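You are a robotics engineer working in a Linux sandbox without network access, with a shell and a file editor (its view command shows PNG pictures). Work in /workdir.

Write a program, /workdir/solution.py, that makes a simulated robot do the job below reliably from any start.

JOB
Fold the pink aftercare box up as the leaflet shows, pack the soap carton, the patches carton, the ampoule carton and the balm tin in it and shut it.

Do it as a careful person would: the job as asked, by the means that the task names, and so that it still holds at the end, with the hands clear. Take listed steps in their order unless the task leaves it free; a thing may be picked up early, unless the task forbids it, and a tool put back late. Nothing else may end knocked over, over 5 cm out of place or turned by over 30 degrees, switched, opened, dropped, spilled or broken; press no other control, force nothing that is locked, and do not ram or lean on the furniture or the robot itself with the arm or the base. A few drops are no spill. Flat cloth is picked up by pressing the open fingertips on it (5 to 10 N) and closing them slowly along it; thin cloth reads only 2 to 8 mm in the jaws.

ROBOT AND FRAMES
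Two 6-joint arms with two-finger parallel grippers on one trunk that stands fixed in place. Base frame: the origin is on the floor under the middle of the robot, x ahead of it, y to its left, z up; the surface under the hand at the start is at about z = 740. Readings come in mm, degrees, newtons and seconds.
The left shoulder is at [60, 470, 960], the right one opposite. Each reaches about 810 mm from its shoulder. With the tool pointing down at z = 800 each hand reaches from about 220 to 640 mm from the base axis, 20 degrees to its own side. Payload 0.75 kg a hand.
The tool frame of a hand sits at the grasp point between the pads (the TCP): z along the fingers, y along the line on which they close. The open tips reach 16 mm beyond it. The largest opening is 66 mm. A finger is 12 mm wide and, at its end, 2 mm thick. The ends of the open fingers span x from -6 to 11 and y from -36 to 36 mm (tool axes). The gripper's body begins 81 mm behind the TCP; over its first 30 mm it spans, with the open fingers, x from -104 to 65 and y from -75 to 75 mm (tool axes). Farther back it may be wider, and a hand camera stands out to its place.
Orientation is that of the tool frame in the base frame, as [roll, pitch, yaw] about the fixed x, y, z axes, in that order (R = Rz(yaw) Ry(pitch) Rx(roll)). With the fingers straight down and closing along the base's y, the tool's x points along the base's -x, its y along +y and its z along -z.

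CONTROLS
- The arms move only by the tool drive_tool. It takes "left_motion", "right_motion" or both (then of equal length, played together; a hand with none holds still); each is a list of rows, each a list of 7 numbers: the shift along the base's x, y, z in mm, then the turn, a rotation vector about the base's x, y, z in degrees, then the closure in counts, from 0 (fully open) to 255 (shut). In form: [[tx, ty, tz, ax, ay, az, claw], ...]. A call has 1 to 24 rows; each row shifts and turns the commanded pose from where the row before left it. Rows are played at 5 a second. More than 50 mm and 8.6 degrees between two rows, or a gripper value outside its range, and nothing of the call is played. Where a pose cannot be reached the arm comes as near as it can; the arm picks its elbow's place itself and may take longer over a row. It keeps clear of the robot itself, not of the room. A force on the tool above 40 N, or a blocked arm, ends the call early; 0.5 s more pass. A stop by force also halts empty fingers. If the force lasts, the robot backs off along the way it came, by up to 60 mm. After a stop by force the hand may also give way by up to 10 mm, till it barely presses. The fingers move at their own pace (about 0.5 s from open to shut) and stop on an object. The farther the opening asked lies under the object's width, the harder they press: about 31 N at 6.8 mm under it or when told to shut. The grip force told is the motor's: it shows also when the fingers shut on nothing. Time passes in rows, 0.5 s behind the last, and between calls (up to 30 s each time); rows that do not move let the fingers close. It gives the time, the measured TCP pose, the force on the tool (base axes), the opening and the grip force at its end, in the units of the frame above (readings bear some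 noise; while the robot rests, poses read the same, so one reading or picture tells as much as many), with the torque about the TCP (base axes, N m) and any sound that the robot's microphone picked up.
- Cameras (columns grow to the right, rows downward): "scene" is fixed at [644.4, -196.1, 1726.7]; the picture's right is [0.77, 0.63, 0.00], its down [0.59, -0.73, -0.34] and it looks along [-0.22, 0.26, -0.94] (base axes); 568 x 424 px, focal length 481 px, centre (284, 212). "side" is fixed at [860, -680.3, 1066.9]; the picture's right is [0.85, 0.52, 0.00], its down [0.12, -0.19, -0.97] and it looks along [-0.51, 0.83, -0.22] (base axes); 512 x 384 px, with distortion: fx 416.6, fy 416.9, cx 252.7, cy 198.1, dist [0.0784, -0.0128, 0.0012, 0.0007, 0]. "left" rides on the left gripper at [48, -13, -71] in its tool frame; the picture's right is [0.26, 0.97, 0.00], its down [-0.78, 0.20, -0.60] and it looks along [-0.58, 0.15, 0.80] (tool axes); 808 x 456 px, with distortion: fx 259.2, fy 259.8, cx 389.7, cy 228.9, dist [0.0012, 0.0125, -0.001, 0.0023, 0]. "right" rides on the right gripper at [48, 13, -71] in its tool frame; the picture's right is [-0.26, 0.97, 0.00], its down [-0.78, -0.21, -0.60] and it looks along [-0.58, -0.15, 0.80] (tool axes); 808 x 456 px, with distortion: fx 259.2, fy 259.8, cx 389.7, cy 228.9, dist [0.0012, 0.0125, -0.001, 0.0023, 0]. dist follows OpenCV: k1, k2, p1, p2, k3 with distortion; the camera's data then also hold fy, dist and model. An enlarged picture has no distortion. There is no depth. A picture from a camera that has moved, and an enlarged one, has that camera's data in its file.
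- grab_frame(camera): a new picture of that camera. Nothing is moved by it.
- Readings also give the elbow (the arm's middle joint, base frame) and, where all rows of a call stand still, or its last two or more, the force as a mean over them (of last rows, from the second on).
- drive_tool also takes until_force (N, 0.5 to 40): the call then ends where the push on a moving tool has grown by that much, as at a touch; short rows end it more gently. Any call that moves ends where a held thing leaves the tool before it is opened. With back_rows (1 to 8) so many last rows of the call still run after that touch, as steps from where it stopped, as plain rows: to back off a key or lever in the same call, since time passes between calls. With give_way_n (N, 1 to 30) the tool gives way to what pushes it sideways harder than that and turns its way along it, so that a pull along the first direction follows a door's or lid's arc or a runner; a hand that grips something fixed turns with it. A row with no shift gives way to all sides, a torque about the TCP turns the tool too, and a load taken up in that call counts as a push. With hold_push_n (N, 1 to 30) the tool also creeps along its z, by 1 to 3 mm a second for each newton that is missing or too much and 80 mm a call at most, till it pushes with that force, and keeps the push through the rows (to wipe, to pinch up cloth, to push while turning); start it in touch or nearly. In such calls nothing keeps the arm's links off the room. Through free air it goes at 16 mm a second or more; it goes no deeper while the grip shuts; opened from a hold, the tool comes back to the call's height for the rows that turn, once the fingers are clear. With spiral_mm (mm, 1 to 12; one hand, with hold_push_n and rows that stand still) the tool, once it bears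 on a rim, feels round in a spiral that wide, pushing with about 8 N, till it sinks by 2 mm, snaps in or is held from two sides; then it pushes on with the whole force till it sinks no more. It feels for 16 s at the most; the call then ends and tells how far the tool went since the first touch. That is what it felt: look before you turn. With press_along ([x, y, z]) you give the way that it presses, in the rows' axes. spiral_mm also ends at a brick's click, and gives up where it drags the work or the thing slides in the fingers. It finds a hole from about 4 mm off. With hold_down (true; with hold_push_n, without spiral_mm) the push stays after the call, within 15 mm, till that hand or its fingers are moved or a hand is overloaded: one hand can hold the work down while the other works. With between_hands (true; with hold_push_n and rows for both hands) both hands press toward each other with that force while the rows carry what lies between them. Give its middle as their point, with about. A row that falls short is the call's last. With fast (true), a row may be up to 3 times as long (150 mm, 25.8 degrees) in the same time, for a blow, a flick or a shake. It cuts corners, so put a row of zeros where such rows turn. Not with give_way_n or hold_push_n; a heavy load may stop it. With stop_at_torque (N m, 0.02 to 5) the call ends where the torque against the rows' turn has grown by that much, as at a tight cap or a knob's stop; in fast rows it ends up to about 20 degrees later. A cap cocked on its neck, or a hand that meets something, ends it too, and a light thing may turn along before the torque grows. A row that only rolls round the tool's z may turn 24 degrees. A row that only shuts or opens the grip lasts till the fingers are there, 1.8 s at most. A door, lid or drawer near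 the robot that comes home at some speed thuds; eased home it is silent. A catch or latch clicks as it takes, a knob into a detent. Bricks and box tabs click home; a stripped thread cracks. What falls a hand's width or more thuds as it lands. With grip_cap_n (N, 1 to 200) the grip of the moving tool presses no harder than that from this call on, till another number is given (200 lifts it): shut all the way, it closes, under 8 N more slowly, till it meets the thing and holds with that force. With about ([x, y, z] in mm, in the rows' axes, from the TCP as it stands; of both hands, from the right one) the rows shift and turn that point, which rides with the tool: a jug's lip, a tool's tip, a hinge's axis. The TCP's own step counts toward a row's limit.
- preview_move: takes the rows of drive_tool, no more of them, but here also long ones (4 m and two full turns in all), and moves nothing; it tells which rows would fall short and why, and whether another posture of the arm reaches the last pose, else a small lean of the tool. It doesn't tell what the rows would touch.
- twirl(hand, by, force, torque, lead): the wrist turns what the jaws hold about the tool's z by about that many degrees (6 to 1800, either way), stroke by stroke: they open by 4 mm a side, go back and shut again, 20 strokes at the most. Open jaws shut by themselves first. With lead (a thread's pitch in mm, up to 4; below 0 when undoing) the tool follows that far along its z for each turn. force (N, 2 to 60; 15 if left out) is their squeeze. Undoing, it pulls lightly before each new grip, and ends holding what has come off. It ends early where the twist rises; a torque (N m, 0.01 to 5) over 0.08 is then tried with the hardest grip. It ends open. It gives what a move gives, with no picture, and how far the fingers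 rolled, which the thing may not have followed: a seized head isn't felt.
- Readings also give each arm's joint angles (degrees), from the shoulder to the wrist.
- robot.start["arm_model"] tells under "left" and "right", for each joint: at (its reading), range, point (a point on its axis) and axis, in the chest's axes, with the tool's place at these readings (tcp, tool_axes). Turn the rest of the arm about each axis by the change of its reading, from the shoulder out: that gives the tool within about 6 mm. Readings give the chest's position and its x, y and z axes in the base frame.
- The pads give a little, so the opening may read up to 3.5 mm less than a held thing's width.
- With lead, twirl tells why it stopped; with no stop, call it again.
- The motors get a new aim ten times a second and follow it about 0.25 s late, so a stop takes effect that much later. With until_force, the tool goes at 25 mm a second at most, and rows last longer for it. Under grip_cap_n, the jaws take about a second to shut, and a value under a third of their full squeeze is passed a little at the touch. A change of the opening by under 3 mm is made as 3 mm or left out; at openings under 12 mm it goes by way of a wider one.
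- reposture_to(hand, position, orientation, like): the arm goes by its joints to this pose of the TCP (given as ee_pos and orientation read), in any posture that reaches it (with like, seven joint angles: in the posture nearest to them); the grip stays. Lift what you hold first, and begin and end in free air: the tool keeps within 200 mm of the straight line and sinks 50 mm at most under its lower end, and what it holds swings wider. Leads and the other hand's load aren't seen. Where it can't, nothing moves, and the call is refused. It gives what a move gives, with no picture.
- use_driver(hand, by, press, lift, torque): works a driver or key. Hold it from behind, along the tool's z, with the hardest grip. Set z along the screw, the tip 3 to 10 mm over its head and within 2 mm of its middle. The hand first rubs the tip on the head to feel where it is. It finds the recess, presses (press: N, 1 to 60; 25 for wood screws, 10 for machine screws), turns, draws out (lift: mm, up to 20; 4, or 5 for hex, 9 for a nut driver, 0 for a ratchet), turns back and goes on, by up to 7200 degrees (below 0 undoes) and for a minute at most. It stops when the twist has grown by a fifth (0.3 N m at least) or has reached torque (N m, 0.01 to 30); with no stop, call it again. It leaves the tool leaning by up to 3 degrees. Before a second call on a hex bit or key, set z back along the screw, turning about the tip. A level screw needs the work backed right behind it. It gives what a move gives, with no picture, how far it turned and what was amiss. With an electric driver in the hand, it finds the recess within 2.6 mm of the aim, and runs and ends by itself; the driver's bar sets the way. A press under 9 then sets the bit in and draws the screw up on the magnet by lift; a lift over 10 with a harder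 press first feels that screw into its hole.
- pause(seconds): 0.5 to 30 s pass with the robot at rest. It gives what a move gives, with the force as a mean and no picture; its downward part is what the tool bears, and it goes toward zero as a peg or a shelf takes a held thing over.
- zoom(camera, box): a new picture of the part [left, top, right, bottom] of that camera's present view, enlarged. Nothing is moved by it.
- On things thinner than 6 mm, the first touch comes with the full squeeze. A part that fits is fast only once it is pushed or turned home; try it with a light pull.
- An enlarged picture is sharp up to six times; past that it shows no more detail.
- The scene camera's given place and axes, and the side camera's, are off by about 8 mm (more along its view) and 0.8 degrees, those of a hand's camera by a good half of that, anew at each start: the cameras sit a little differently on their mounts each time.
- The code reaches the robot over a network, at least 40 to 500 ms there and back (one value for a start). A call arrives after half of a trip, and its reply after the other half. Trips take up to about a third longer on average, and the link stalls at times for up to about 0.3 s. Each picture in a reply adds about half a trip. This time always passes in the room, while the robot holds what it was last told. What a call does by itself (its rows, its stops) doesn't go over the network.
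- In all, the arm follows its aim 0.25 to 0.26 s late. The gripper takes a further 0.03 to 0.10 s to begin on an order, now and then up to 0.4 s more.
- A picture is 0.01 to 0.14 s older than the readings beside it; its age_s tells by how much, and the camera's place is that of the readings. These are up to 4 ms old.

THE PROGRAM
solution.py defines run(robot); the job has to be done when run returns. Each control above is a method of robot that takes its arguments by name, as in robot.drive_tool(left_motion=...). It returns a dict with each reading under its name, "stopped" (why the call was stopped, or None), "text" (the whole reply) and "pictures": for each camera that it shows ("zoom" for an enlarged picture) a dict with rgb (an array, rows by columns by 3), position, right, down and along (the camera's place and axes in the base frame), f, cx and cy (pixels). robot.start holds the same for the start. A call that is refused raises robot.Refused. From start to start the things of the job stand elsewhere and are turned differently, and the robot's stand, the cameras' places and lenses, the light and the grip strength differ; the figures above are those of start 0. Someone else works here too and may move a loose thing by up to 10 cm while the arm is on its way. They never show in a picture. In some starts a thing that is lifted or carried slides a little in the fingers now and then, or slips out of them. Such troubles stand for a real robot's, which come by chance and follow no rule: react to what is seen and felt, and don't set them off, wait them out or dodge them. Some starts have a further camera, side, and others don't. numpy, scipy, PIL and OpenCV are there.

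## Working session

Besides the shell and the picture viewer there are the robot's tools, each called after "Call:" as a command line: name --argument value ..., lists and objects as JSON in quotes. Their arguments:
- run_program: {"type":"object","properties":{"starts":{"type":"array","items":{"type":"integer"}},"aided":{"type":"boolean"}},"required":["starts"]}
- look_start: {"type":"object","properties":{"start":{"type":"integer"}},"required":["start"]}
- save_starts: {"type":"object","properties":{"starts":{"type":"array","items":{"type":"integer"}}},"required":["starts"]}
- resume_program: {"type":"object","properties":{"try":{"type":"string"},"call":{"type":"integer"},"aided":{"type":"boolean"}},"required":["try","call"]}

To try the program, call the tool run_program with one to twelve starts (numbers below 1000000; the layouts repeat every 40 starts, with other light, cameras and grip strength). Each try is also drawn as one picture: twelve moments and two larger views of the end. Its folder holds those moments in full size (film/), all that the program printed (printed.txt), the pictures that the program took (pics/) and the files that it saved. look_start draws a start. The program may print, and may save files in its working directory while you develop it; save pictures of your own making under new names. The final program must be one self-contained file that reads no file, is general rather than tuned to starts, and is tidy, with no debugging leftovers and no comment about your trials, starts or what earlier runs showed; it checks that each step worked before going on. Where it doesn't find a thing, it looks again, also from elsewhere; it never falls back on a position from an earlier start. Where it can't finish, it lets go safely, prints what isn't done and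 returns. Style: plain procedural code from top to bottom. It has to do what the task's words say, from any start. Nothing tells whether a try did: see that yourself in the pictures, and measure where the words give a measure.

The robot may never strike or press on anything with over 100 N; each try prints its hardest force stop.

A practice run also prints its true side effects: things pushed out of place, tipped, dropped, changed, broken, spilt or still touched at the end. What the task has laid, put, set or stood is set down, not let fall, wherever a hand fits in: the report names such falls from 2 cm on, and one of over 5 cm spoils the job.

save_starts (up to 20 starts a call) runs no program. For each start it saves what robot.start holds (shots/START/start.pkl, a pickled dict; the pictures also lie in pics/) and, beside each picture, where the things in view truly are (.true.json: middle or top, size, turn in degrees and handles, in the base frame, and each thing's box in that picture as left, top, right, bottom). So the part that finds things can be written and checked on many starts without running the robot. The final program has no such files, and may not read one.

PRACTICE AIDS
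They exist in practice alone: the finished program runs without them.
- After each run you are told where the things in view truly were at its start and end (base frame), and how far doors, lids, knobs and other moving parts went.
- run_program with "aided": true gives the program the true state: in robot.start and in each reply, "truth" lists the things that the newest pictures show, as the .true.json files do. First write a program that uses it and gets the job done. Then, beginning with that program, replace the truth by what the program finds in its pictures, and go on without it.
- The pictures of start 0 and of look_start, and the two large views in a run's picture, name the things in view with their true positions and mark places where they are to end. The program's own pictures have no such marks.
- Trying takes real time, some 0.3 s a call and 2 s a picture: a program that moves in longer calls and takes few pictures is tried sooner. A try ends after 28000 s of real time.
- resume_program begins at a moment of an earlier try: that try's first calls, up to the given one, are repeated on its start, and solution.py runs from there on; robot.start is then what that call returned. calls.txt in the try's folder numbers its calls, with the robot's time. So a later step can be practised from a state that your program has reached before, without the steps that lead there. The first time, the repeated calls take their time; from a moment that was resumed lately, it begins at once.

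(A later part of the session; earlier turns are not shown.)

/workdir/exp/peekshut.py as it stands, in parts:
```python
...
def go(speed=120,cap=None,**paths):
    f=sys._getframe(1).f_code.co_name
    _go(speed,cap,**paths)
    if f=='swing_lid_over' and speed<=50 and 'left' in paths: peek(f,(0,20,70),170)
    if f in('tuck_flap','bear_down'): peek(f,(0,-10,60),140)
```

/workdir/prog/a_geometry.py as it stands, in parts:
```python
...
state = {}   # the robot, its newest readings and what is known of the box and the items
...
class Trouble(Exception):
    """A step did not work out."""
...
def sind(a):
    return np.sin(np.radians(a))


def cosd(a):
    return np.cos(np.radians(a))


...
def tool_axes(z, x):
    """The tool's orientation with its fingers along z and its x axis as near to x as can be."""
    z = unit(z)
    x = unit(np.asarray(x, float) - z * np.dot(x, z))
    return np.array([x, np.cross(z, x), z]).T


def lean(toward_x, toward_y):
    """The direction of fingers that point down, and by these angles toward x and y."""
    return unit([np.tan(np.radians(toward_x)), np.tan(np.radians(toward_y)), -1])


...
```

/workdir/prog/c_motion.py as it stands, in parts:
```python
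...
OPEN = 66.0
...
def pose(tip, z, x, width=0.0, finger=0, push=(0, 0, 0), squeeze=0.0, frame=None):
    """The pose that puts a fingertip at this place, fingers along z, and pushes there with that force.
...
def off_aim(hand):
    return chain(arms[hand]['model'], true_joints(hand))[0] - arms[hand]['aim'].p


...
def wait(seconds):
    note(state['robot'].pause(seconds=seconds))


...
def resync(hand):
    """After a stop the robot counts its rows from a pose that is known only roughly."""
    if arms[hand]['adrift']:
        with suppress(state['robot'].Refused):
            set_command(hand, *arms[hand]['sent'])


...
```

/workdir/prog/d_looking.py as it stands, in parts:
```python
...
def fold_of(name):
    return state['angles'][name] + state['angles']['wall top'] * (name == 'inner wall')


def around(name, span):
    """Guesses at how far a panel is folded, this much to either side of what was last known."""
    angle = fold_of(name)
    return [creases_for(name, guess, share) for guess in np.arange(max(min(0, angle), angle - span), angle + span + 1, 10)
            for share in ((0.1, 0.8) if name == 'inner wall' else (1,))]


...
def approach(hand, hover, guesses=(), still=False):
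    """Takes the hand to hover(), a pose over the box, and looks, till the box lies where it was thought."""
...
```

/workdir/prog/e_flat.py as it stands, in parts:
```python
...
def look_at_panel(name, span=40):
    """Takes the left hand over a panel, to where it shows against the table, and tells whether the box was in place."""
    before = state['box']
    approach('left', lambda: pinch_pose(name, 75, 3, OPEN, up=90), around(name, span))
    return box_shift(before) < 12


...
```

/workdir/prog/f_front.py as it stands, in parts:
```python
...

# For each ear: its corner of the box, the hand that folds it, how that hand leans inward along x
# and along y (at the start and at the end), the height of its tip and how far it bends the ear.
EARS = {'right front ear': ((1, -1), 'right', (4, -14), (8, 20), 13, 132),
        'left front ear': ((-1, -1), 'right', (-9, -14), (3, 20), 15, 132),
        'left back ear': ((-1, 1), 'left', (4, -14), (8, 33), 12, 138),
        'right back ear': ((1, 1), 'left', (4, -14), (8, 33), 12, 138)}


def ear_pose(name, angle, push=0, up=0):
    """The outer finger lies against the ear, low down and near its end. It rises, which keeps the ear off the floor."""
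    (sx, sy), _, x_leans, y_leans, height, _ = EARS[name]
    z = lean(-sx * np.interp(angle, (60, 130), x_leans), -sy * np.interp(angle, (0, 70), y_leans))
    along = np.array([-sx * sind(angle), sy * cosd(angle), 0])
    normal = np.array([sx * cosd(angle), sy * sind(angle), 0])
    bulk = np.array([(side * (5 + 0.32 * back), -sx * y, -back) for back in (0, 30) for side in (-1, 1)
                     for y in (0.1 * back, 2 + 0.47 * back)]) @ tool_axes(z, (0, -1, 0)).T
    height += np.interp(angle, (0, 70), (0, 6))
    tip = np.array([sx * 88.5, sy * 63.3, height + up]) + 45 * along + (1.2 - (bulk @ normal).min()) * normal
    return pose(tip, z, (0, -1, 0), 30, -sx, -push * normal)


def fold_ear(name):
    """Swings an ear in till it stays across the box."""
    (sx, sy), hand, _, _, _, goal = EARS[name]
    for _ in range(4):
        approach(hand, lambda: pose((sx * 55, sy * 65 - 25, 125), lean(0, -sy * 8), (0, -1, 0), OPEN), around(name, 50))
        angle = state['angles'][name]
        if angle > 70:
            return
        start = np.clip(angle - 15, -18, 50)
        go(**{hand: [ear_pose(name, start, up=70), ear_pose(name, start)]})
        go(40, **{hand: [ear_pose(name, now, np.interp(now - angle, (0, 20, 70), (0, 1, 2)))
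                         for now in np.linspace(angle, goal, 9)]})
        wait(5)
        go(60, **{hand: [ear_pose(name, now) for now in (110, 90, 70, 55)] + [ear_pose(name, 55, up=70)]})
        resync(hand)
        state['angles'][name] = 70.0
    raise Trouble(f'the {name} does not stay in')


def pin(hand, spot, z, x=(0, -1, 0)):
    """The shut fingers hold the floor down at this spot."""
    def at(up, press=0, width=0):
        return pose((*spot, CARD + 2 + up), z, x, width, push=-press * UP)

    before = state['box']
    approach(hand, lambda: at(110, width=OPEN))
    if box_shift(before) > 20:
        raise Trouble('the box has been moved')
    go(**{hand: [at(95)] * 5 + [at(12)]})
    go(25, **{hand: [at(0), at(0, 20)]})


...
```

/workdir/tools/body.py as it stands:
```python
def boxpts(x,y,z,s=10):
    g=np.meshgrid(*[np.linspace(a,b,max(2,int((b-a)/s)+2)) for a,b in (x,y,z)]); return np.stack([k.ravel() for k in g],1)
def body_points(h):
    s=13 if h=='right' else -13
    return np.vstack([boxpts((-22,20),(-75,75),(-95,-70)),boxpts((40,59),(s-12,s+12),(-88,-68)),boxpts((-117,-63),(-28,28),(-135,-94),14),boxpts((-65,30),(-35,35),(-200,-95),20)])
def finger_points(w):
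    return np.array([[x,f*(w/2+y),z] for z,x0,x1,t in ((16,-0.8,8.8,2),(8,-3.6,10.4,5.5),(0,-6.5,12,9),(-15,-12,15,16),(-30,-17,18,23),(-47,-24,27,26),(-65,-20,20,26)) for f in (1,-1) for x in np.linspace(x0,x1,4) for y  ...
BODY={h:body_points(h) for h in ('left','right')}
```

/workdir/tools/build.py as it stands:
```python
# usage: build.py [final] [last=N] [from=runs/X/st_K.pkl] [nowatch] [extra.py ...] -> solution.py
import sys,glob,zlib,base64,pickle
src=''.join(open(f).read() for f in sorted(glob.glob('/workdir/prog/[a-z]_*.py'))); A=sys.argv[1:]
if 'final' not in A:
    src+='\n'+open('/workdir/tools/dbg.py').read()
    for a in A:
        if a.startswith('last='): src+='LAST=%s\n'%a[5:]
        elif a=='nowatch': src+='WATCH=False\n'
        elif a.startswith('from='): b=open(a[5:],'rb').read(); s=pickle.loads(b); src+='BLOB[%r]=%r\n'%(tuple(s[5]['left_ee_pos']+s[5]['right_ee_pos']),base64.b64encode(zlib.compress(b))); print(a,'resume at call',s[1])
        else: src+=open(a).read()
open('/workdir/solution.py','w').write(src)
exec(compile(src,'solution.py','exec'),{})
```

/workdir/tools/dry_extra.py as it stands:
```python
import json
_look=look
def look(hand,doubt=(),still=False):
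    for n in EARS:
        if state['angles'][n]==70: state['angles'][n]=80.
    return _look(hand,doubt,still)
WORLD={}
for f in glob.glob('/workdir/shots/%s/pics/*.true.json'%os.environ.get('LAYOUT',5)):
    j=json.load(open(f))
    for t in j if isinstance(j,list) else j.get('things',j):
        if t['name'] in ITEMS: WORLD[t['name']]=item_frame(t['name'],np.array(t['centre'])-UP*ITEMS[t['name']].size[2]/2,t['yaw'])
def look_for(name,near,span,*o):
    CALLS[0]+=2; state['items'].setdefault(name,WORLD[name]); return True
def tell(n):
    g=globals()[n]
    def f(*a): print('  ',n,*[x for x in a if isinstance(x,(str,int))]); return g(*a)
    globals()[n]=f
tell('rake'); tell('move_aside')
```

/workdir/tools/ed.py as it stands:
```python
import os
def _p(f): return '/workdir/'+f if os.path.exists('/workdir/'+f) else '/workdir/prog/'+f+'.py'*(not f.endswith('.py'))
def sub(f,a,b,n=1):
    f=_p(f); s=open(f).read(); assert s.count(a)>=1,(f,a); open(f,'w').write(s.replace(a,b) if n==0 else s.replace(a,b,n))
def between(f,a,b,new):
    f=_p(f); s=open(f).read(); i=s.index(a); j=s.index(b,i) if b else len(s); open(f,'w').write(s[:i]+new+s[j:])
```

```bash
cd /workdir && cat prog/e_flat.py; cat tools/catches.py
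```

```text
# ---------------------------------------------------------------- sliding the blank

def in_base(frame, point):
    return frame[1] + frame[0] @ point


def drag_forces(spots, goal, press):
    """The sideways force at each spot that overcomes the friction under the two pressed panels."""
    now = state['box']
    corners = np.array([(x, y, 0) for x in (-85, 85) for y in (-66, 66, 118, 240)], float)
    way = np.array([in_base(goal, corner) - in_base(now, corner) for corner in corners]) @ now[0]
    friction = 0.1 * press * way / (np.linalg.norm(way, axis=1)[:, None] + 1)
    lever = (spots['left'] - spots['right']) * (1, 1, 0)
    torque = np.cross(corners - (spots['left'] + spots['right']) / 2, friction).sum(0)[2]
    couple = torque * np.cross(UP, lever) / (lever @ lever)
    return {'left': friction.sum(0) / 2 + couple, 'right': friction.sum(0) / 2 - couple}


def slide_blank(goal, press=13):
    """Both hands press on flat panels and drag the blank toward this frame."""
    now = state['box']
    near = [np.array(spot) for spot in ((40, -95, CARD), (40, -30, CARD), (55, 25, CARD))]
    if state['angles']['right front ear'] > 20:
        near = [np.array(spot) for spot in ((20, -10, CARD), (35, 30, CARD))]
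    clear = [spot for spot in near if in_base(now, spot)[0] > 285 and in_base(goal, spot)[0] > 285]
    spots = {'left': np.array((-30, 200, CARD)), 'right': (clear or near[::-1])[0]}
    forces = drag_forces(spots, goal, press)

    def at(hand, frame, up=0, push=(0, 0, 0)):
        return reaching_pose(hand, in_base(frame, spots[hand]) + UP * up, push=frame[0] @ push)

    for hand in HANDS:
        rise(hand, 90)
    approach('left', lambda: at('left', state['box'], 130)._replace(width=OPEN))
    if box_shift(now) > 20:
        return
    now = state['box']
    travel('right', at('right', now, 90))
    go(**{hand: [at(hand, now, 80), at(hand, now, 12)] for hand in HANDS})
    go(25, **{hand: [at(hand, now), at(hand, now, push=-press * UP)] for hand in HANDS})
    start, end = (np.r_[frame[1][:2], yaw_of(frame[0])] for frame in (now, goal))
    frames = [flat_frame(*place) for place in np.linspace(start, end, int(box_shift(goal) / 6) + 3)]
    play({hand: [command for frame in frames[:1] * 2 + frames + frames[-1:] * 2
                 for command in commands_for(hand, [at(hand, frame, push=forces[hand] - press * UP)], 200, rows=1)]
          for hand in HANDS})
    state['box'] = goal
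    go(**{hand: [at(hand, goal, push=-4 * UP), at(hand, goal), at(hand, goal, 90)] for hand in HANDS})


def arrange(x, y, yaw, leeway=12):
    """Slides the blank till it lies about here."""
    goal = flat_frame(x, y, yaw)
    if box_shift(goal) < leeway:
        return
    for _ in range(6):
        slide_blank(goal)
        approach('left', lambda: reaching_pose('left', in_base(state['box'], (-30, 200, 130)), OPEN))
        if box_shift(goal) < min(leeway, 10):
            return park('right')
    raise Trouble('the blank does not slide into place')


# ---------------------------------------------------------------- folding a panel that lies flat

# How the left hand takes each panel: the point on its crease, the panel's length, which way the
# tool's x runs along the crease, the hand's lean along the crease, and how hard it presses.
PINCHES = {'left side': ((-86.5, 35), 49.7, -1, 0, 26), 'right side': ((86.5, 0), 49.7, 1, 9, 26),
           'inner wall': ((0, -124.5), 48.5, -1, 0, 24), 'flap': ((0, 240.7), 43.2, 1, 0, 24),
           'right wing': ((82.2, 194), 41.8, 1, 11, 26), 'left wing': ((-82.2, 194), 41.8, 1, 0, 22)}


def pinch_lean(name):
    """The lean keeps the wrist off its singularity, but a leaning tip slips off an edge that lies flat."""
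    return PINCHES[name][3] * (fold_of(name) > 4.5)


def pinch_axes(name):
    """The way out from the crease, the hand's axes when upright, and which finger is the inner one."""
    outward = np.array([*PANELS[name][2], 0.0])
    R = tool_axes(-UP, PINCHES[name][2] * np.cross(UP, outward))
    return outward, R @ turned((0, 1, 0), pinch_lean(name)), -int(np.sign(R[:, 1] @ outward))


def pinch_pose(name, inset, tilt, width, press=0, up=0, squeeze=0):
    """The inner fingertip stands this far inside the crease; the tilt about it raises the outer one."""
    outward, R, inner = pinch_axes(name)
    R = turned(CREASE_AXIS[name], tilt) @ R
    tip = np.array([*PINCHES[name][0], CARD + up]) - inset * outward
    return pose(tip, R[:, 2], R[:, 0], width, inner, -press * UP, squeeze)


def pinch_width(angle, tilt, inset, length):
    """The opening at which the outer finger just touches the panel."""
    edge = np.array([length * cosd(angle) + 1.2 * sind(angle) + inset, length * sind(angle) - 1.2 * cosd(angle) - 1.3])
    height = edge @ (-sind(tilt), cosd(tilt))
    width = edge @ (cosd(tilt), sind(tilt)) - 0.105 * height
    if height > 0:
        width = max(width, (inset * sind(angle) + 1.2 + 1.3 * cosd(angle)) / sind(angle - tilt))
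    return width


def level_tilt(name, inset, width):
    """Feels the tilt at which the inner tip stands on the card and the outer one on the table."""
    inner = pinch_axes(name)[2]
    go(left=[pinch_pose(name, inset - out, 3, width, up=up) for up, out in ((70, 9), (40, 9), (8, 0))])
    go(20, left=[pinch_pose(name, inset, 3, width, press) for press in (0, 13)])
    on_card = tip_now('left', inner)[2]
    lag = tip_now('left', -inner)[2] - on_card - width * sind(3)
    go(20, left=[pinch_pose(name, inset, -2.3, width, 13), pinch_pose(name, inset, -7, width, 13, up=5.3)])
    on_table = tip_now('left', -inner)[2]
    lag += on_table - tip_now('left', inner)[2] + width * sind(7)
    return np.degrees((on_table - on_card - lag / 2) / width) - 0.5


def end_pinch(name, inset, tilt):
    aim = arms['left']['aim']
    go(40, left=[aim._replace(load=aim.load / 2), pinch_pose(name, inset, tilt, OPEN, 8),
                 pinch_pose(name, inset, tilt, OPEN, up=8), pinch_pose(name, inset, 5, OPEN, up=8)])
    go(left=pinch_pose(name, inset, 3, OPEN, up=80))
    resync('left')


def shut_on_edge(name, inset):
    """Holds the blank down with one tip, and shuts the other on the flat panel's cut edge. Returns the opening."""
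    _, length, _, _, press = PINCHES[name]
    width = min(65, length + inset + 7)
    tilt = level_tilt(name, inset, width) + 0.4
    go(20, left=pinch_pose(name, inset, tilt, width, press))
    go(100, cap=13, left=[pinch_pose(name, inset, tilt + more, length + inset, press, squeeze=SHUT)
                         for more in (0, 0, *np.linspace(0, 3.5, 7))])
    return reading('left', 'gripper_width')


def catch_edge(name, inset):
    """Lifts a flat panel by its cut edge, so far that its crease breaks."""
    span = PINCHES[name][1] + inset
    beyond = shut_on_edge(name, inset) - span
    # the tip has to stand on the narrow wall top, or else the wrong one of its two creases breaks
    if name == 'inner wall' and beyond > 3.5:
        end_pinch(name, inset, 5)
        inset -= beyond - 1
        shut_on_edge(name, inset)
    path, tilt, rest = [pinch_pose(name, inset, 22, span - 1, PINCHES[name][4], squeeze=SHUT)], 22, 9.0
    if pinch_lean(name) == PINCHES[name][3]:
        path, tilt, rest = path + [pinch_pose(name, inset, 48, span - 5, 19, squeeze=SHUT)], 48, 26.0
    go(left=path)
    if reading('left', 'gripper_width') > span - 20:
        wait(4)
    caught = reading('left', 'gripper_width') > span - 20
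    if not caught:
        go(left=pinch_pose(name, inset, tilt, path[-1].width, up=5, squeeze=SHUT))
    end_pinch(name, inset, tilt)
    state['angles'].update(creases_for(name, rest if caught else 4.0))


def stroke_plan(angle, goal, inset, length):
    """Panel angle, hand tilt and opening along a stroke that keeps the outer finger under the panel."""
    height = length * sind(angle - 2) - inset * sind(2)
    top = min(44, np.degrees(np.arcsin(min(1, 0.65 * length / inset))))
    touch = inset * sind(top)
    plan = []
    for now in np.linspace(angle, goal, int(max(0, goal - angle) / 9) + 2):
        least = max(min(height, 22), height - 0.6 * (now - angle))
        tilt = max([2] + [tilt for tilt in np.arange(2, top, 0.5)
                          if length * sind(now - tilt) - inset * sind(tilt) >= least or now - tilt > 90])
        if now > 90 + top:
            tilt = min(tilt, 1 + np.degrees(np.arctan2(touch * sind(now) - 1.2 * cosd(now) - 1.3,
                                                       inset + touch * cosd(now) + 1.2 * sind(now))))
        plan.append((now, tilt, pinch_width(now, tilt, inset, length)))
    return plan


def bend_panel(name, inset, goal):
    """Holds the blank down with one tip, and bends the raised panel on by tilting and shutting the hand."""
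    crease, length, _, _, press = PINCHES[name]
    outward, _, inner = pinch_axes(name)
    angle = fold_of(name)
    go(80, left=[pinch_pose(name, inset, 4, OPEN, up=up) for up in (70, 8)])
    aim = inset + 0.8 * off_aim('left') @ state['box'][0] @ outward
    go(25, left=[pinch_pose(name, aim, 4, OPEN, up=4), pinch_pose(name, aim, 4, OPEN), pinch_pose(name, aim, 2, OPEN, press)])
    inset = felt = (crease - tip_now('left', inner)[:2]) @ outward[:2]
    width = min(65, pinch_width(angle, 2, inset, length))
    if angle < 50:
        go(35, cap=8, left=[pinch_pose(name, inset, 2, width, press, squeeze=8)] * 4)
        extra = reading('left', 'gripper_width') - width
        felt += extra if extra > -5.5 and angle < 40 else 0
    plan = stroke_plan(angle + 8 * (angle >= 40), goal, felt, length)
    while len(plan) > 1:
        part = [step for step in plan[1:] if step[2] > plan[0][2] - 9] or plan[1:2]
        squeeze = 5 if part[0][0] - part[0][1] < 52 else 1
        go(60, cap=8 if part[0][0] < 105 else 11,
           left=[pinch_pose(name, inset, tilt, width, press, squeeze=squeeze) for _, tilt, width in part])
        plan = plan[len(part):]
        reached, tilt, width = plan[0]
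        if reading('left', 'gripper_width') > width + 4:
            go(60, left=pinch_pose(name, inset, tilt, reading('left', 'gripper_width'), press, squeeze=squeeze))
            break
    wait(5)
    end_pinch(name, inset, tilt)
    state['angles'].update(creases_for(name, max(angle, 0.6 * (reached - 3))))


def look_at_panel(name, span=40):
    """Takes the left hand over a panel, to where it shows against the table, and tells whether the box was in place."""
    before = state['box']
    approach('left', lambda: pinch_pose(name, 75, 3, OPEN, up=90), around(name, span))
    return box_shift(before) < 12


def fold_flat(name, rest, place, inset=7):
    """Folds a panel up from the table till it stays at about this angle; place() puts the box right."""
    length = PINCHES[name][1]
    goal, leeway = rest / 0.6 + 3, 4
    for _ in range(12):
        place()
        in_place = look_at_panel(name)
        angle = fold_of(name)
        if angle > rest - leeway:
            return
        if not in_place:
            continue
        if angle < 15:
            catch_edge(name, inset)
        else:
            deep = min(0.72 * length if goal < 145 else length + 4, 58 - length * cosd(angle))
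            reach = 75 + 99.4 * deep / length
            bend_panel(name, deep, min(goal, reach))
            leeway += 2.5 * (reach >= goal)
    raise Trouble(f'the {name} does not stay up')


def fold_left_side():
    fold_flat('left side', 85, lambda: arrange(382, 175, -32, 14))


def fold_right_side():
    fold_flat('right side', 85, lambda: arrange(362, 168, -32, 16))
import sys,glob,re
for d in sorted(glob.glob('/workdir/runs/'+sys.argv[1]+'*')):
    o={}
    for l in open(d+'/log.txt'):
        m=re.match(r'\s+(catch_edge|bend_panel) \d+ ([a-z ]+?) -?\d',l)
        if m: o[m[2]]=o.get(m[2],'')+m[1][0]
    print(d.split('/')[-1],' '.join(f"{''.join(w[0] for w in k.split())}:{v}" for k,v in o.items()))
```

```bash
cd /workdir && cat > /tmp/e.py <<'EOF'
exec(open('tools/ed.py').read())
sub('e_flat',"def look_at_panel(name, span=40):","def look_at_panel(name):")
sub('e_flat',"around(name, span))\n    return box_shift","around(name, max(40, 80 - fold_of(name))))\n    return box_shift")
between('f_front',"# For each ear:","def pin(",
'''# For each ear: its corner of the box, the hand that folds it, how that hand leans inward along x
# and along y, and the height of its tip (each at the start and at the end), and how far it bends the ear.
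EARS = {'right front ear': ((1, -1), 'right', (4, -14), (8, 20), (13, 19), 132),
        'left front ear': ((-1, -1), 'right', (-9, -14), (3, 20), (15, 21), 132),
        'left back ear': ((-1, 1), 'left', (4, -14), (8, 33), (11, 22), 138),
        'right back ear': ((1, 1), 'left', (4, -14), (8, 33), (11, 22), 138)}


def ear_pose(name, angle, height, push=0):
    """The outer finger lies against the ear near its end."""
    (sx, sy), _, x_leans, y_leans, _, _ = EARS[name]
    z = lean(-sx * np.interp(angle, (60, 130), x_leans), -sy * np.interp(angle, (0, 70), y_leans))
    along = np.array([-sx * sind(angle), sy * cosd(angle), 0])
    normal = np.array([sx * cosd(angle), sy * sind(angle), 0])
    bulk = np.array([(side * (5 + 0.32 * back), -sx * y, -back) for back in (0, 30) for side in (-1, 1)
                     for y in (0.1 * back, 2 + 0.47 * back)]) @ tool_axes(z, (0, -1, 0)).T
    tip = np.array([sx * 88.5, sy * 63.3, height]) + 45 * along + (1.2 - (bulk @ normal).min()) * normal
    return pose(tip, z, (0, -1, 0), 30, -sx, -push * normal)


def fold_ear(name):
    """Swings an ear in till it stays across the box. The finger rises on the way, which keeps the ear off the floor."""
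    (sx, sy), hand, _, _, (low, high), goal = EARS[name]
    for _ in range(5):
        approach(hand, lambda: pose((sx * 55, sy * 65 - 25, 125), lean(0, -sy * 8), (0, -1, 0), OPEN), around(name, 50))
        angle = state['angles'][name]
        if angle > 70:
            return
        start = np.clip(angle - 15, -18, 50)
        swing = [ear_pose(name, now, np.interp(now - angle, (0, 70), (low, high)), np.interp(now - angle, (0, 20, 70), (0, 1, 2)))
                 for now in np.linspace(angle, goal, 9)]
        go(**{hand: [ear_pose(name, start, 85), ear_pose(name, start, low)]})
        go(40, **{hand: swing[:5]})
        if np.linalg.norm(off_aim(hand)[:2]) < 12:
            go(40, **{hand: swing[5:]})
            wait(5)
            go(60, **{hand: [ear_pose(name, now, high) for now in (110, 90, 70, 55)] + [ear_pose(name, 55, 90)]})
            state['angles'][name] = 70.0
        else:
            go(60, **{hand: swing[3::-1] + [ear_pose(name, start, 85)]})
        resync(hand)
    raise Trouble(f'the {name} does not stay in')


''')
EOF
python /tmp/e.py; grep -n "look_at_panel" prog/*.py; for d in runs/089_start4[4-9]; do grep fold_ear $d/trace.txt | cut -c1-75 | head -20 | awk 'NR%4==2' ; done | head -30
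```

```text
prog/e_flat.py:205:def look_at_panel(name):
prog/e_flat.py:218:        in_place = look_at_panel(name)
209 fold_ear  r [41.3,-39.3,17.6] off [6.8,0.6,2.2] F [1,-10,1] w 30.2/30 g
220 fold_ear  r [-40.2,-39.1,18.9] off [-5.7,0.8,1.5] F [1,-11,2] w 29.8/30
367 fold_ear  l [-45.5,29.1,14.7] off [-5.2,-4.1,0.3] F [-5,3,2] w 30.0/30 
378 fold_ear  l [40,31.3,15.6] off [-0.2,-1.9,1.2] F [-5,3,4] w 30.0/30 g 0
226 fold_ear  r [40.8,-39.4,16.9] off [6.2,0.5,1.5] F [1,-12,2] w 29.6/30 g
237 fold_ear  r [-39.1,-40.5,18.9] off [-4.6,-0.6,1.5] F [1,-12,3] w 29.9/3
373 fold_ear  l [-44,32.8,14.8] off [-3.7,-0.4,0.4] F [-5,5,4] w 29.9/30 g 
384 fold_ear  l [41,33.8,16.9] off [0.8,0.7,2.5] F [-7,2,3] w 29.6/30 g 0.0
211 fold_ear  r [41.5,-39.9,16.8] off [7,-0,1.4] F [1,-14,3] w 29.7/30 g 0.
222 fold_ear  r [-38.4,-39.6,18.5] off [-3.9,0.3,1.1] F [0,-13,3] w 30.0/30
357 fold_ear  l [-41.9,32.2,12.7] off [-1.6,-1.1,-1.6] F [-5,2,3] w 30.0/30
368 fold_ear  l [42.7,33.5,14.6] off [2.6,0.3,0.2] F [-6,2,2] w 29.7/30 g 0
215 fold_ear  r [39.8,-40.1,16.2] off [5.3,-0.1,0.8] F [2,-13,2] w 29.7/30 
226 fold_ear  r [-39.6,-40.4,18.8] off [-5.1,-0.5,1.4] F [0,-13,2] w 30.4/3
360 fold_ear  l [-44.5,30.5,13.8] off [-4.2,-2.7,-0.5] F [-6,3,3] w 30.4/30
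371 fold_ear  l [41.4,31.7,15.8] off [1.2,-1.6,1.5] F [-6,2,3] w 30.1/30 g 
226 fold_ear  r [40.5,-40.2,17.2] off [6,-0.3,1.8] F [1,-14,2] w 29.7/30 g 
237 fold_ear  r [-39.6,-41.3,18.4] off [-5.1,-1.3,1] F [1,-14,3] w 30.0/30 
380 fold_ear  l [-39.8,58.8,10.4] off [0.4,25.4,-3.8] F [-10,17,9] w 29.7/3
388 fold_ear  l [-33,74,10.4] off [6.9,40.5,-3.7] F [-14,23,10] w 31.9/30 g
393 fold_ear  l [-40.5,93.3,86.8] off [-1,0.2,-0.9] F [-2,1,-4] w 28.6/30 g
221 fold_ear  r [41.1,-39.4,16.3] off [6.7,0.6,0.9] F [1,-12,2] w 29.6/30 g
232 fold_ear  r [-39.3,-39.9,18.6] off [-4.7,-0.1,1.2] F [1,-12,2] w 29.8/3
372 fold_ear  l [-43.1,32.6,13.8] off [-2.8,-0.7,-0.6] F [-5,3,3] w 29.8/30
383 fold_ear  l [41.6,32.4,16.1] off [1.4,-0.8,1.7] F [-4,2,3] w 29.8/30 g 
```

```bash
cd /workdir && cat > /tmp/e.py <<'EOF'
exec(open('tools/ed.py').read())
sub('f_front',"swing[:5]","swing[:6]"); sub('f_front',"swing[5:]","swing[6:]"); sub('f_front',"swing[3::-1]","swing[4::-1]")
EOF
python /tmp/e.py; python tools/build.py && timeout 500 python tools/dry.py 2>&1 | tail -25 | cut -c1-200; python tools/build.py
```

```text
fold the front ears in 203 fold_ear<fold_front_ears r plat=6
roll the front wall in 630 lift_front<fold_front r table=12
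crease the wings 764 bend_panel<fold_flat<fold_wings l table=12
fold the back wall up 834 push_lid_up<raise_back l table=9
   move_aside balm tin
   rake patches carton 80
pack the patches carton 926 rake<f<pack r lim1=2
   move_aside balm tin
   rake ampoule carton 100
pack the ampoule carton 974 rake<f<pack r lim1=3
pack the balm tin 994 set_down<put_in_box<pack r plat=11
shut the lid 1058 swing_lid_over<shut_lid l body=1
calls 1058
```

Call:
run_program --starts '[56,57,58,59,60,61,62,63,64,65,66,67]' --aided true

```text
start 56: the program ran to its end; ended at 1789 s after 864 calls; force stops 0; side effects: none; picture: runs/092_start56/film.png
truly, at the start (base frame, mm): pink aftercare box middle [357.0, 135.0, 741.0], turned -55.0 degrees; soap carton middle [478.0, -84.0, 758.0], turned -40.0 degrees; pink aftercare box inside top [359.0, 136.0, 743.0], turned -55.0 degrees; patches carton middle [625.0, -65.0, 757.0], turned -40.0 degrees; ampoule carton middle [549.0, 0.0, 757.0], turned -40.0 degrees; balm tin middle [554.0, -149.0, 757.0], turned -40.0 degrees; pink aftercare box right front ear middle [347.0, -10.0, 741.0], turned to -0.0 degrees (shut 90.0, open 0.0); aftercare board middle [551.0, -75.0, 744.0], turned -40.0 degrees; pink aftercare box right side middle [422.0, 44.0, 741.0], turned to -0.0 degrees (shut 90.0, open 0.0); pink aftercare box front wall middle [282.0, 82.0, 741.0], turned to -0.0 degrees (shut 90.0, open 0.0); pink aftercare box wall top middle [258.0, 65.0, 741.0], turned to -0.0 degrees (shut 90.0, open 0.0); pink aftercare box inner wall middle [235.0, 49.0, 741.0], turned to -0.0 degrees (shut 90.0, open 0.0); pink aftercare box left side middle [293.0, 227.0, 741.0], turned to -0.0 degrees (shut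 90.0, open 0.0); pink aftercare box back wall middle [433.0, 188.0, 741.0], turned to -0.0 degrees (shut 90.0, open 0.0); pink aftercare box left front ear middle [217.0, 173.0, 741.0], turned to -0.0 degrees (shut 90.0, open 0.0); pink aftercare box right back ear middle [497.0, 97.0, 741.0], turned to 0.0 degrees (shut 90.0, open 0.0)
truly, at the end (base frame, mm): pink aftercare box middle [340.0, 50.0, 741.0], turned -43.0 degrees; soap carton middle [338.0, 93.0, 753.0], turned -44.0 degrees; pink aftercare box inside top [342.0, 51.0, 743.0], turned -43.0 degrees; patches carton middle [392.0, 45.0, 752.0], turned -42.0 degrees; ampoule carton middle [359.0, 9.0, 752.0], turned -41.0 degrees; balm tin middle [301.0, 57.0, 752.0], turned -27.0 degrees; pink aftercare box left back ear middle [341.0, 136.0, 767.0], turned to 89.4 degrees (shut 90.0, open 0.0); pink aftercare box left lid wing middle [283.0, 109.0, 773.0], turned to 90.0 degrees (shut 90.0, open 0.0); pink aftercare box left side middle [277.0, 109.0, 767.0], turned to 89.4 degrees (shut 90.0, open 0.0); pink aftercare box back wall middle [386.0, 100.0, 767.0], turned to 87.5 degrees (shut 90.0, open 0.0); pink aftercare box lid middle [345.0, 55.0, 792.0], turned to 92.9 degrees (shut 90.0, open 0.0); pink aftercare box right back ear middle [426.0, 57.0, 767.0], turned to 89.4 degrees (shut 90.0, open 0.0); pink aftercare box right front ear middle [340.0, -36.0, 767.0], turned to 89.6 degrees (shut 90.0, open 0.0); pink aftercare box left front ear middle [255.0, 42.0, 767.0], turned to 89.6 degrees (shut 90.0, open 0.0); pink aftercare box wall top middle [297.0, 3.0, 793.0], turned to 89.6 degrees (shut 90.0, open 0.0); pink aftercare box lid flap middle [303.0, 9.0, 770.0], turned to 86.8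 degrees (shut 90.0, open 0.0)
truly, parts that move: pink aftercare box right front ear turns from 90 (shut) to 0 (open) degrees: -0 at the start, -4.9 to 134.1 on the way, 89.6 at the end; pink aftercare box right side turns from 90 (shut) to 0 (open) degrees: -0 at the start, -0 to 136.9 on the way, 89.4 at the end; pink aftercare box front wall turns from 90 (shut) to 0 (open) degrees: -0 at the start, -0.3 to 91 on the way, 89.4 at the end; pink aftercare box wall top turns from 90 (shut) to 0 (open) degrees: -0 at the start, -0.7 to 90.9 on the way, 89.6 at the end; pink aftercare box inner wall turns from 90 (shut) to 0 (open) degrees: -0 at the start, -0 to 121.8 on the way, 89.6 at the end; pink aftercare box left side turns from 90 (shut) to 0 (open) degrees: -0 at the start, -0 to 141.7 on the way, 89.4 at the end; pink aftercare box back wall turns from 90 (shut) to 0 (open) degrees: -0 at the start, -1.4 to 90.5 on the way, 87.5 at the end; pink aftercare box left front ear turns from 90 (shut) to 0 (open) degrees: -0 at the start, -14.8 to 133.5 on the way, 89.6 at the end

start 57: the program ran to its end; ended at 1609 s after 808 calls; force stops 0; side effects: none; picture: runs/092_start57/film.png
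truly, at the start (base frame, mm): pink aftercare box middle [360.0, 121.0, 741.0], turned -67.0 degrees; soap carton middle [450.0, -100.0, 758.0], turned -43.0 degrees; pink aftercare box inside top [362.0, 122.0, 743.0], turned -67.0 degrees; patches carton middle [598.0, -88.0, 757.0], turned -43.0 degrees; ampoule carton middle [525.0, -19.0, 757.0], turned -43.0 degrees; balm tin middle [523.0, -168.0, 757.0], turned -43.0 degrees; pink aftercare box front wall middle [275.0, 85.0, 741.0], turned to -0.0 degrees (shut 90.0, open 0.0); pink aftercare box left side middle [317.0, 224.0, 741.0], turned to -0.0 degrees (shut 90.0, open 0.0); pink aftercare box left front ear middle [231.0, 189.0, 741.0], turned to -0.0 degrees (shut 90.0, open 0.0); pink aftercare box wall top middle [248.0, 74.0, 741.0], turned to -0.0 degrees (shut 90.0, open 0.0); pink aftercare box back wall middle [445.0, 157.0, 741.0], turned to -0.0 degrees (shut 90.0, open 0.0); pink aftercare box inner wall middle [222.0, 63.0, 741.0], turned to -0.0 degrees (shut 90.0, open 0.0); pink aftercare box left back ear middle [401.0, 260.0, 741.0], turned to 0.0 degrees (shut 90.0, open 0.0); pink aftercare box right side middle [403.0, 18.0, 741.0], turned to -0.0 degrees (shut 90.0, open 0.0); pink aftercare box right front ear middle [318.0, -18.0, 741.0], turned to -0.0 degrees (shut 90.0, open 0.0); aftercare board middle [524.0, -94.0, 744.0], turned -43.0 degrees
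truly, at the end (base frame, mm): pink aftercare box middle [349.0, 51.0, 741.0], turned -42.0 degrees; soap carton middle [344.0, 96.0, 753.0], turned -43.0 degrees; pink aftercare box inside top [350.0, 52.0, 743.0], turned -42.0 degrees; patches carton middle [405.0, 51.0, 752.0], turned -40.0 degrees; ampoule carton middle [367.0, 13.0, 752.0], turned -41.0 degrees; balm tin middle [309.0, 56.0, 752.0], turned -35.0 degrees; pink aftercare box left back ear middle [347.0, 137.0, 767.0], turned to 89.4 degrees (shut 90.0, open 0.0); pink aftercare box left lid wing middle [290.0, 109.0, 773.0], turned to 88.1 degrees (shut 90.0, open 0.0); pink aftercare box left side middle [284.0, 108.0, 767.0], turned to 89.6 degrees (shut 90.0, open 0.0); pink aftercare box back wall middle [394.0, 102.0, 767.0], turned to 87.5 degrees (shut 90.0, open 0.0); pink aftercare box lid middle [354.0, 56.0, 792.0], turned to 93.1 degrees (shut 90.0, open 0.0); pink aftercare box right front ear middle [350.0, -35.0, 767.0], turned to 89.6 degrees (shut 90.0, open 0.0); pink aftercare box right back ear middle [434.0, 60.0, 767.0], turned to 89.4 degrees (shut 90.0, open 0.0); pink aftercare box left front ear middle [264.0, 42.0, 767.0], turned to 89.6 degrees (shut 90.0, open 0.0); pink aftercare box wall top middle [307.0, 3.0, 792.0], turned to 93.4 degrees (shut 90.0, open 0.0); pink aftercare box lid flap middle [312.0, 9.0, 770.0], turned to 85.3 degrees (shut 90.0, open 0.0)
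truly, parts that move: pink aftercare box front wall turns from 90 (shut) to 0 (open) degrees: -0 at the start, -0.3 to 90.9 on the way, 89.5 at the end; pink aftercare box left side turns from 90 (shut) to 0 (open) degrees: -0 at the start, -0 to 138.1 on the way, 89.6 at the end; pink aftercare box left front ear turns from 90 (shut) to 0 (open) degrees: -0 at the start, -7.3 to 131.5 on the way, 89.6 at the end; pink aftercare box wall top turns from 90 (shut) to 0 (open) degrees: -0 at the start, -0.1 to 93.4 on the way, 93.4 at the end; pink aftercare box back wall turns from 90 (shut) to 0 (open) degrees: -0 at the start, -3.6 to 90.5 on the way, 87.5 at the end; pink aftercare box inner wall turns from 90 (shut) to 0 (open) degrees: -0 at the start, -0.1 to 122.9 on the way, 87.1 at the end; pink aftercare box left back ear turns from 90 (shut) to 0 (open) degrees: 0 at the start, -7.3 to 147.5 on the way, 89.4 at the end; pink aftercare box right side turns from 90 (shut) to 0 (open) degrees: -0 at the start, -0 to 142.1 on the way, 89.6 at the end
Trying again: the balm tin has slipped out of the fingers

start 58: the program ran to its end; ended at 1923 s after 902 calls; force stops 0; side effects: none; picture: runs/092_start58/film.png
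truly, at the start (base frame, mm): pink aftercare box middle [315.0, 150.0, 741.0], turned -64.0 degrees; soap carton middle [452.0, -85.0, 758.0], turned -45.0 degrees; pink aftercare box inside top [317.0, 150.0, 743.0], turned -64.0 degrees; patches carton middle [601.0, -78.0, 757.0], turned -45.0 degrees; ampoule carton middle [530.0, -8.0, 757.0], turned -45.0 degrees; balm tin middle [523.0, -156.0, 757.0], turned -45.0 degrees; pink aftercare box back wall middle [398.0, 190.0, 741.0], turned to -0.0 degrees (shut 90.0, open 0.0); pink aftercare box left back ear middle [349.0, 291.0, 741.0], turned to 0.0 degrees (shut 90.0, open 0.0); pink aftercare box lid middle [476.0, 228.0, 741.0], turned to -0.0 degrees (shut 90.0, open 0.0); pink aftercare box left side middle [266.0, 251.0, 741.0], turned to -0.0 degrees (shut 90.0, open 0.0); pink aftercare box right back ear middle [447.0, 89.0, 741.0], turned to 0.0 degrees (shut 90.0, open 0.0); pink aftercare box right side middle [364.0, 49.0, 741.0], turned to -0.0 degrees (shut 90.0, open 0.0); pink aftercare box left lid wing middle [435.0, 320.0, 741.0], turned to 0.0 degrees (shut 90.0, open 0.0); pink aftercare box front wall middle [232.0, 109.0, 741.0], turned to -0.0 degrees (shut 90.0, open 0.0); pink aftercare box right lid wing middle [523.0, 139.0, 741.0], turned to 0.0 degrees (shut 90.0, open 0.0); pink aftercare box wall top middle [206.0, 97.0, 741.0], turned to -0.0 degrees (shut 90.0, open 0.0)
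truly, at the end (base frame, mm): pink aftercare box middle [325.0, 39.0, 741.0], turned -43.0 degrees; soap carton middle [325.0, 85.0, 753.0], turned -43.0 degrees; pink aftercare box inside top [326.0, 40.0, 743.0], turned -43.0 degrees; patches carton middle [376.0, 35.0, 752.0], turned -44.0 degrees; ampoule carton middle [344.0, -5.0, 752.0], turned -43.0 degrees; balm tin middle [284.0, 45.0, 752.0], turned -33.0 degrees; pink aftercare box left back ear middle [326.0, 125.0, 767.0], turned to 89.4 degrees (shut 90.0, open 0.0); pink aftercare box left lid wing middle [268.0, 98.0, 773.0], turned to 90.9 degrees (shut 90.0, open 0.0); pink aftercare box left side middle [262.0, 98.0, 767.0], turned to 89.4 degrees (shut 90.0, open 0.0); pink aftercare box back wall middle [371.0, 89.0, 767.0], turned to 87.5 degrees (shut 90.0, open 0.0); pink aftercare box lid middle [330.0, 44.0, 792.0], turned to 92.9 degrees (shut 90.0, open 0.0); pink aftercare box right front ear middle [324.0, -46.0, 767.0], turned to 89.6 degrees (shut 90.0, open 0.0); pink aftercare box right back ear middle [411.0, 46.0, 767.0], turned to 89.4 degrees (shut 90.0, open 0.0); pink aftercare box wall top middle [282.0, -7.0, 793.0], turned to 89.4 degrees (shut 90.0, open 0.0); pink aftercare box left front ear middle [240.0, 32.0, 767.0], turned to 89.6 degrees (shut 90.0, open 0.0); pink aftercare box right side middle [389.0, -20.0, 767.0], turned to 89.4 degrees (shut 90.0, open 0.0)
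truly, parts that move: pink aftercare box back wall turns from 90 (shut) to 0 (open) degrees: -0 at the start, -3 to 90.5 on the way, 87.5 at the end; pink aftercare box left back ear turns from 90 (shut) to 0 (open) degrees: 0 at the start, -18.4 to 145.4 on the way, 89.4 at the end; pink aftercare box lid turns from 90 (shut) to 0 (open) degrees: -0 at the start, -0.6 to 93 on the way, 92.9 at the end; pink aftercare box left side turns from 90 (shut) to 0 (open) degrees: -0 at the start, -0 to 142.8 on the way, 89.4 at the end; pink aftercare box right back ear turns from 90 (shut) to 0 (open) degrees: 0 at the start, -17.7 to 147.2 on the way, 89.4 at the end; pink aftercare box right side turns from 90 (shut) to 0 (open) degrees: -0 at the start, -0 to 142.6 on the way, 89.4 at the end; pink aftercare box left lid wing turns from 90 (shut) to 0 (open) degrees: 0 at the start, 0 to 154.6 on the way, 90.9 at the end; pink aftercare box front wall turns from 90 (shut) to 0 (open) degrees: -0 at the start, -0.1 to 90.6 on the way, 89.4 at the end
Trying again: the patches carton has slipped out of the fingers
Could not shut the lid: the lid meets resistance

start 59: the program ran to its end; ended at 1595 s after 816 calls; force stops 0; side effects: none; picture: runs/092_start59/film.png
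truly, at the start (base frame, mm): pink aftercare box middle [367.0, 133.0, 741.0], turned -46.0 degrees; soap carton middle [457.0, -101.0, 758.0], turned -43.0 degrees; pink aftercare box inside top [368.0, 134.0, 743.0], turned -46.0 degrees; patches carton middle [605.0, -89.0, 757.0], turned -43.0 degrees; ampoule carton middle [533.0, -20.0, 757.0], turned -43.0 degrees; balm tin middle [530.0, -169.0, 757.0], turned -43.0 degrees; pink aftercare box front wall middle [300.0, 69.0, 741.0], turned to -0.0 degrees (shut 90.0, open 0.0); pink aftercare box wall top middle [279.0, 49.0, 741.0], turned to -0.0 degrees (shut 90.0, open 0.0); pink aftercare box inner wall middle [259.0, 30.0, 741.0], turned to -0.0 degrees (shut 90.0, open 0.0); pink aftercare box left side middle [290.0, 214.0, 741.0], turned to -0.0 degrees (shut 90.0, open 0.0); pink aftercare box right side middle [444.0, 52.0, 741.0], turned to -0.0 degrees (shut 90.0, open 0.0); pink aftercare box left front ear middle [223.0, 150.0, 741.0], turned to -0.0 degrees (shut 90.0, open 0.0); pink aftercare box back wall middle [434.0, 196.0, 741.0], turned to -0.0 degrees (shut 90.0, open 0.0); pink aftercare box right front ear middle [377.0, -12.0, 741.0], turned to -0.0 degrees (shut 90.0, open 0.0); pink aftercare box left back ear middle [357.0, 277.0, 741.0], turned to 0.0 degrees (shut 90.0, open 0.0); pink aftercare box right back ear middle [511.0, 115.0, 741.0], turned to 0.0 degrees (shut 90.0, open 0.0)
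truly, at the end (base frame, mm): pink aftercare box middle [342.0, 42.0, 741.0], turned -43.0 degrees; soap carton middle [337.0, 87.0, 753.0], turned -44.0 degrees; pink aftercare box inside top [343.0, 44.0, 743.0], turned -43.0 degrees; patches carton middle [389.0, 36.0, 752.0], turned -43.0 degrees; ampoule carton middle [356.0, 1.0, 752.0], turned -42.0 degrees; balm tin middle [302.0, 47.0, 752.0], turned -31.0 degrees; pink aftercare box left back ear middle [342.0, 128.0, 767.0], turned to 89.4 degrees (shut 90.0, open 0.0); pink aftercare box left lid wing middle [285.0, 101.0, 773.0], turned to 91.4 degrees (shut 90.0, open 0.0); pink aftercare box left side middle [278.0, 101.0, 767.0], turned to 89.4 degrees (shut 90.0, open 0.0); pink aftercare box back wall middle [388.0, 92.0, 767.0], turned to 87.5 degrees (shut 90.0, open 0.0); pink aftercare box lid middle [347.0, 48.0, 792.0], turned to 93.0 degrees (shut 90.0, open 0.0); pink aftercare box right front ear middle [341.0, -43.0, 767.0], turned to 89.6 degrees (shut 90.0, open 0.0); pink aftercare box right back ear middle [428.0, 50.0, 767.0], turned to 89.4 degrees (shut 90.0, open 0.0); pink aftercare box left front ear middle [257.0, 35.0, 767.0], turned to 89.6 degrees (shut 90.0, open 0.0); pink aftercare box wall top middle [299.0, -4.0, 793.0], turned to 90.0 degrees (shut 90.0, open 0.0); pink aftercare box lid flap middle [305.0, 2.0, 770.0], turned to 86.7 degrees (shut 90.0, open 0.0)
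truly, parts that move: pink aftercare box front wall turns from 90 (shut) to 0 (open) degrees: -0 at the start, -0.1 to 91.1 on the way, 89.4 at the end; pink aftercare box wall top turns from 90 (shut) to 0 (open) degrees: -0 at the start, -0.3 to 91.1 on the way, 90 at the end; pink aftercare box inner wall turns from 90 (shut) to 0 (open) degrees: -0 at the start, -0.1 to 122 on the way, 89.2 at the end; pink aftercare box left side turns from 90 (shut) to 0 (open) degrees: -0 at the start, -0 to 140.5 on the way, 89.4 at the end; pink aftercare box right side turns from 90 (shut) to 0 (open) degrees: -0 at the start, -0 to 139.1 on the way, 89.4 at the end; pink aftercare box left front ear turns from 90 (shut) to 0 (open) degrees: -0 at the start, -12.4 to 132.9 on the way, 89.6 at the end; pink aftercare box back wall turns from 90 (shut) to 0 (open) degrees: -0 at the start, -3.3 to 90.5 on the way, 87.5 at the end; pink aftercare box right front ear turns from 90 (shut) to 0 (open) degrees: -0 at the start, -9.4 to 135.9 on the way, 89.6 at the end

start 60: the program ran to its end; ended at 1721 s after 831 calls; force stops 0; side effects: none; picture: runs/092_start60/film.png
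truly, at the start (base frame, mm): pink aftercare box middle [322.0, 142.0, 741.0], turned -19.0 degrees; soap carton middle [475.0, -45.0, 758.0], turned -53.0 degrees; pink aftercare box inside top [322.0, 143.0, 743.0], turned -19.0 degrees; patches carton middle [623.0, -60.0, 757.0], turned -53.0 degrees; ampoule carton middle [563.0, 20.0, 757.0], turned -53.0 degrees; balm tin middle [534.0, -126.0, 757.0], turned -53.0 degrees; pink aftercare box inner wall middle [273.0, 0.0, 741.0], turned to 0.0 degrees (shut 90.0, open 0.0); pink aftercare box right front ear middle [397.0, 18.0, 741.0], turned to -0.0 degrees (shut 90.0, open 0.0); pink aftercare box wall top middle [282.0, 27.0, 741.0], turned to -0.0 degrees (shut 90.0, open 0.0); pink aftercare box front wall middle [292.0, 55.0, 741.0], turned to -0.0 degrees (shut 90.0, open 0.0); pink aftercare box back wall middle [352.0, 229.0, 741.0], turned to -0.0 degrees (shut 90.0, open 0.0); pink aftercare box left side middle [216.0, 179.0, 741.0], turned to -0.0 degrees (shut 90.0, open 0.0); pink aftercare box right side middle [428.0, 105.0, 741.0], turned to -0.0 degrees (shut 90.0, open 0.0); aftercare board middle [549.0, -53.0, 744.0], turned -53.0 degrees; pink aftercare box left back ear middle [246.0, 265.0, 741.0], turned to 0.0 degrees (shut 90.0, open 0.0); pink aftercare box left front ear middle [186.0, 91.0, 741.0], turned to -0.0 degrees (shut 90.0, open 0.0)
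truly, at the end (base frame, mm): pink aftercare box middle [339.0, 46.0, 741.0], turned -42.0 degrees; soap carton middle [337.0, 91.0, 753.0], turned -43.0 degrees; pink aftercare box inside top [340.0, 47.0, 743.0], turned -42.0 degrees; patches carton middle [391.0, 40.0, 752.0], turned -43.0 degrees; ampoule carton middle [354.0, 4.0, 752.0], turned -42.0 degrees; balm tin middle [299.0, 51.0, 752.0], turned -41.0 degrees; pink aftercare box left back ear middle [339.0, 132.0, 767.0], turned to 89.5 degrees (shut 90.0, open 0.0); pink aftercare box left lid wing middle [281.0, 105.0, 770.0], turned to 89.4 degrees (shut 90.0, open 0.0); pink aftercare box left side middle [275.0, 105.0, 767.0], turned to 89.8 degrees (shut 90.0, open 0.0); pink aftercare box back wall middle [384.0, 96.0, 767.0], turned to 87.7 degrees (shut 90.0, open 0.0); pink aftercare box lid middle [343.0, 51.0, 789.0], turned to 95.3 degrees (shut 90.0, open 0.0); pink aftercare box right front ear middle [338.0, -39.0, 767.0], turned to 89.6 degrees (shut 90.0, open 0.0); pink aftercare box right back ear middle [424.0, 54.0, 767.0], turned to 89.5 degrees (shut 90.0, open 0.0); pink aftercare box left front ear middle [253.0, 38.0, 767.0], turned to 89.6 degrees (shut 90.0, open 0.0); pink aftercare box wall top middle [296.0, -1.0, 792.0], turned to 94.6 degrees (shut 90.0, open 0.0); pink aftercare box right side middle [402.0, -12.0, 767.0], turned to 89.8 degrees (shut 90.0, open 0.0)
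truly, parts that move: pink aftercare box inner wall turns from 90 (shut) to 0 (open) degrees: 0 at the start, -0.1 to 122.8 on the way, 85.9 at the end; pink aftercare box right front ear turns from 90 (shut) to 0 (open) degrees: -0 at the start, -13.9 to 132.7 on the way, 89.6 at the end; pink aftercare box wall top turns from 90 (shut) to 0 (open) degrees: -0 at the start, -0.6 to 94.6 on the way, 94.6 at the end; pink aftercare box front wall turns from 90 (shut) to 0 (open) degrees: -0 at the start, -0.3 to 91.1 on the way, 89.5 at the end; pink aftercare box back wall turns from 90 (shut) to 0 (open) degrees: -0 at the start, -3.3 to 90.5 on the way, 87.7 at the end; pink aftercare box left side turns from 90 (shut) to 0 (open) degrees: -0 at the start, -0 to 139.5 on the way, 89.8 at the end; pink aftercare box right side turns from 90 (shut) to 0 (open) degrees: -0 at the start, -0 to 141.3 on the way, 89.8 at the end; pink aftercare box left back ear turns from 90 (shut) to 0 (open) degrees: 0 at the start, -10.1 to 146.5 on the way, 89.5 at the end

start 61: the program ran to its end; ended at 1875 s after 864 calls; force stops 0; side effects: none; picture: runs/092_start61/film.png
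truly, at the start (base frame, mm): pink aftercare box middle [334.0, 142.0, 741.0], turned -44.0 degrees; soap carton middle [465.0, -54.0, 758.0], turned -66.0 degrees; pink aftercare box inside top [335.0, 143.0, 743.0], turned -44.0 degrees; patches carton middle [606.0, -100.0, 757.0], turned -66.0 degrees; ampoule carton middle [565.0, -9.0, 757.0], turned -66.0 degrees; balm tin middle [506.0, -145.0, 757.0], turned -66.0 degrees; pink aftercare box back wall middle [397.0, 209.0, 741.0], turned to -0.0 degrees (shut 90.0, open 0.0); pink aftercare box left back ear middle [316.0, 286.0, 741.0], turned to 0.0 degrees (shut 90.0, open 0.0); pink aftercare box right back ear middle [478.0, 131.0, 741.0], turned to 0.0 degrees (shut 90.0, open 0.0); pink aftercare box lid middle [458.0, 272.0, 741.0], turned to -0.0 degrees (shut 90.0, open 0.0); pink aftercare box left side middle [253.0, 220.0, 741.0], turned to -0.0 degrees (shut 90.0, open 0.0); pink aftercare box right side middle [415.0, 65.0, 741.0], turned to -0.0 degrees (shut 90.0, open 0.0); pink aftercare box front wall middle [270.0, 75.0, 741.0], turned to -0.0 degrees (shut 90.0, open 0.0); pink aftercare box left lid wing middle [387.0, 344.0, 741.0], turned to 0.0 degrees (shut 90.0, open 0.0); pink aftercare box right lid wing middle [533.0, 204.0, 741.0], turned to 0.0 degrees (shut 90.0, open 0.0); pink aftercare box wall top middle [250.0, 55.0, 741.0], turned to -0.0 degrees (shut 90.0, open 0.0)
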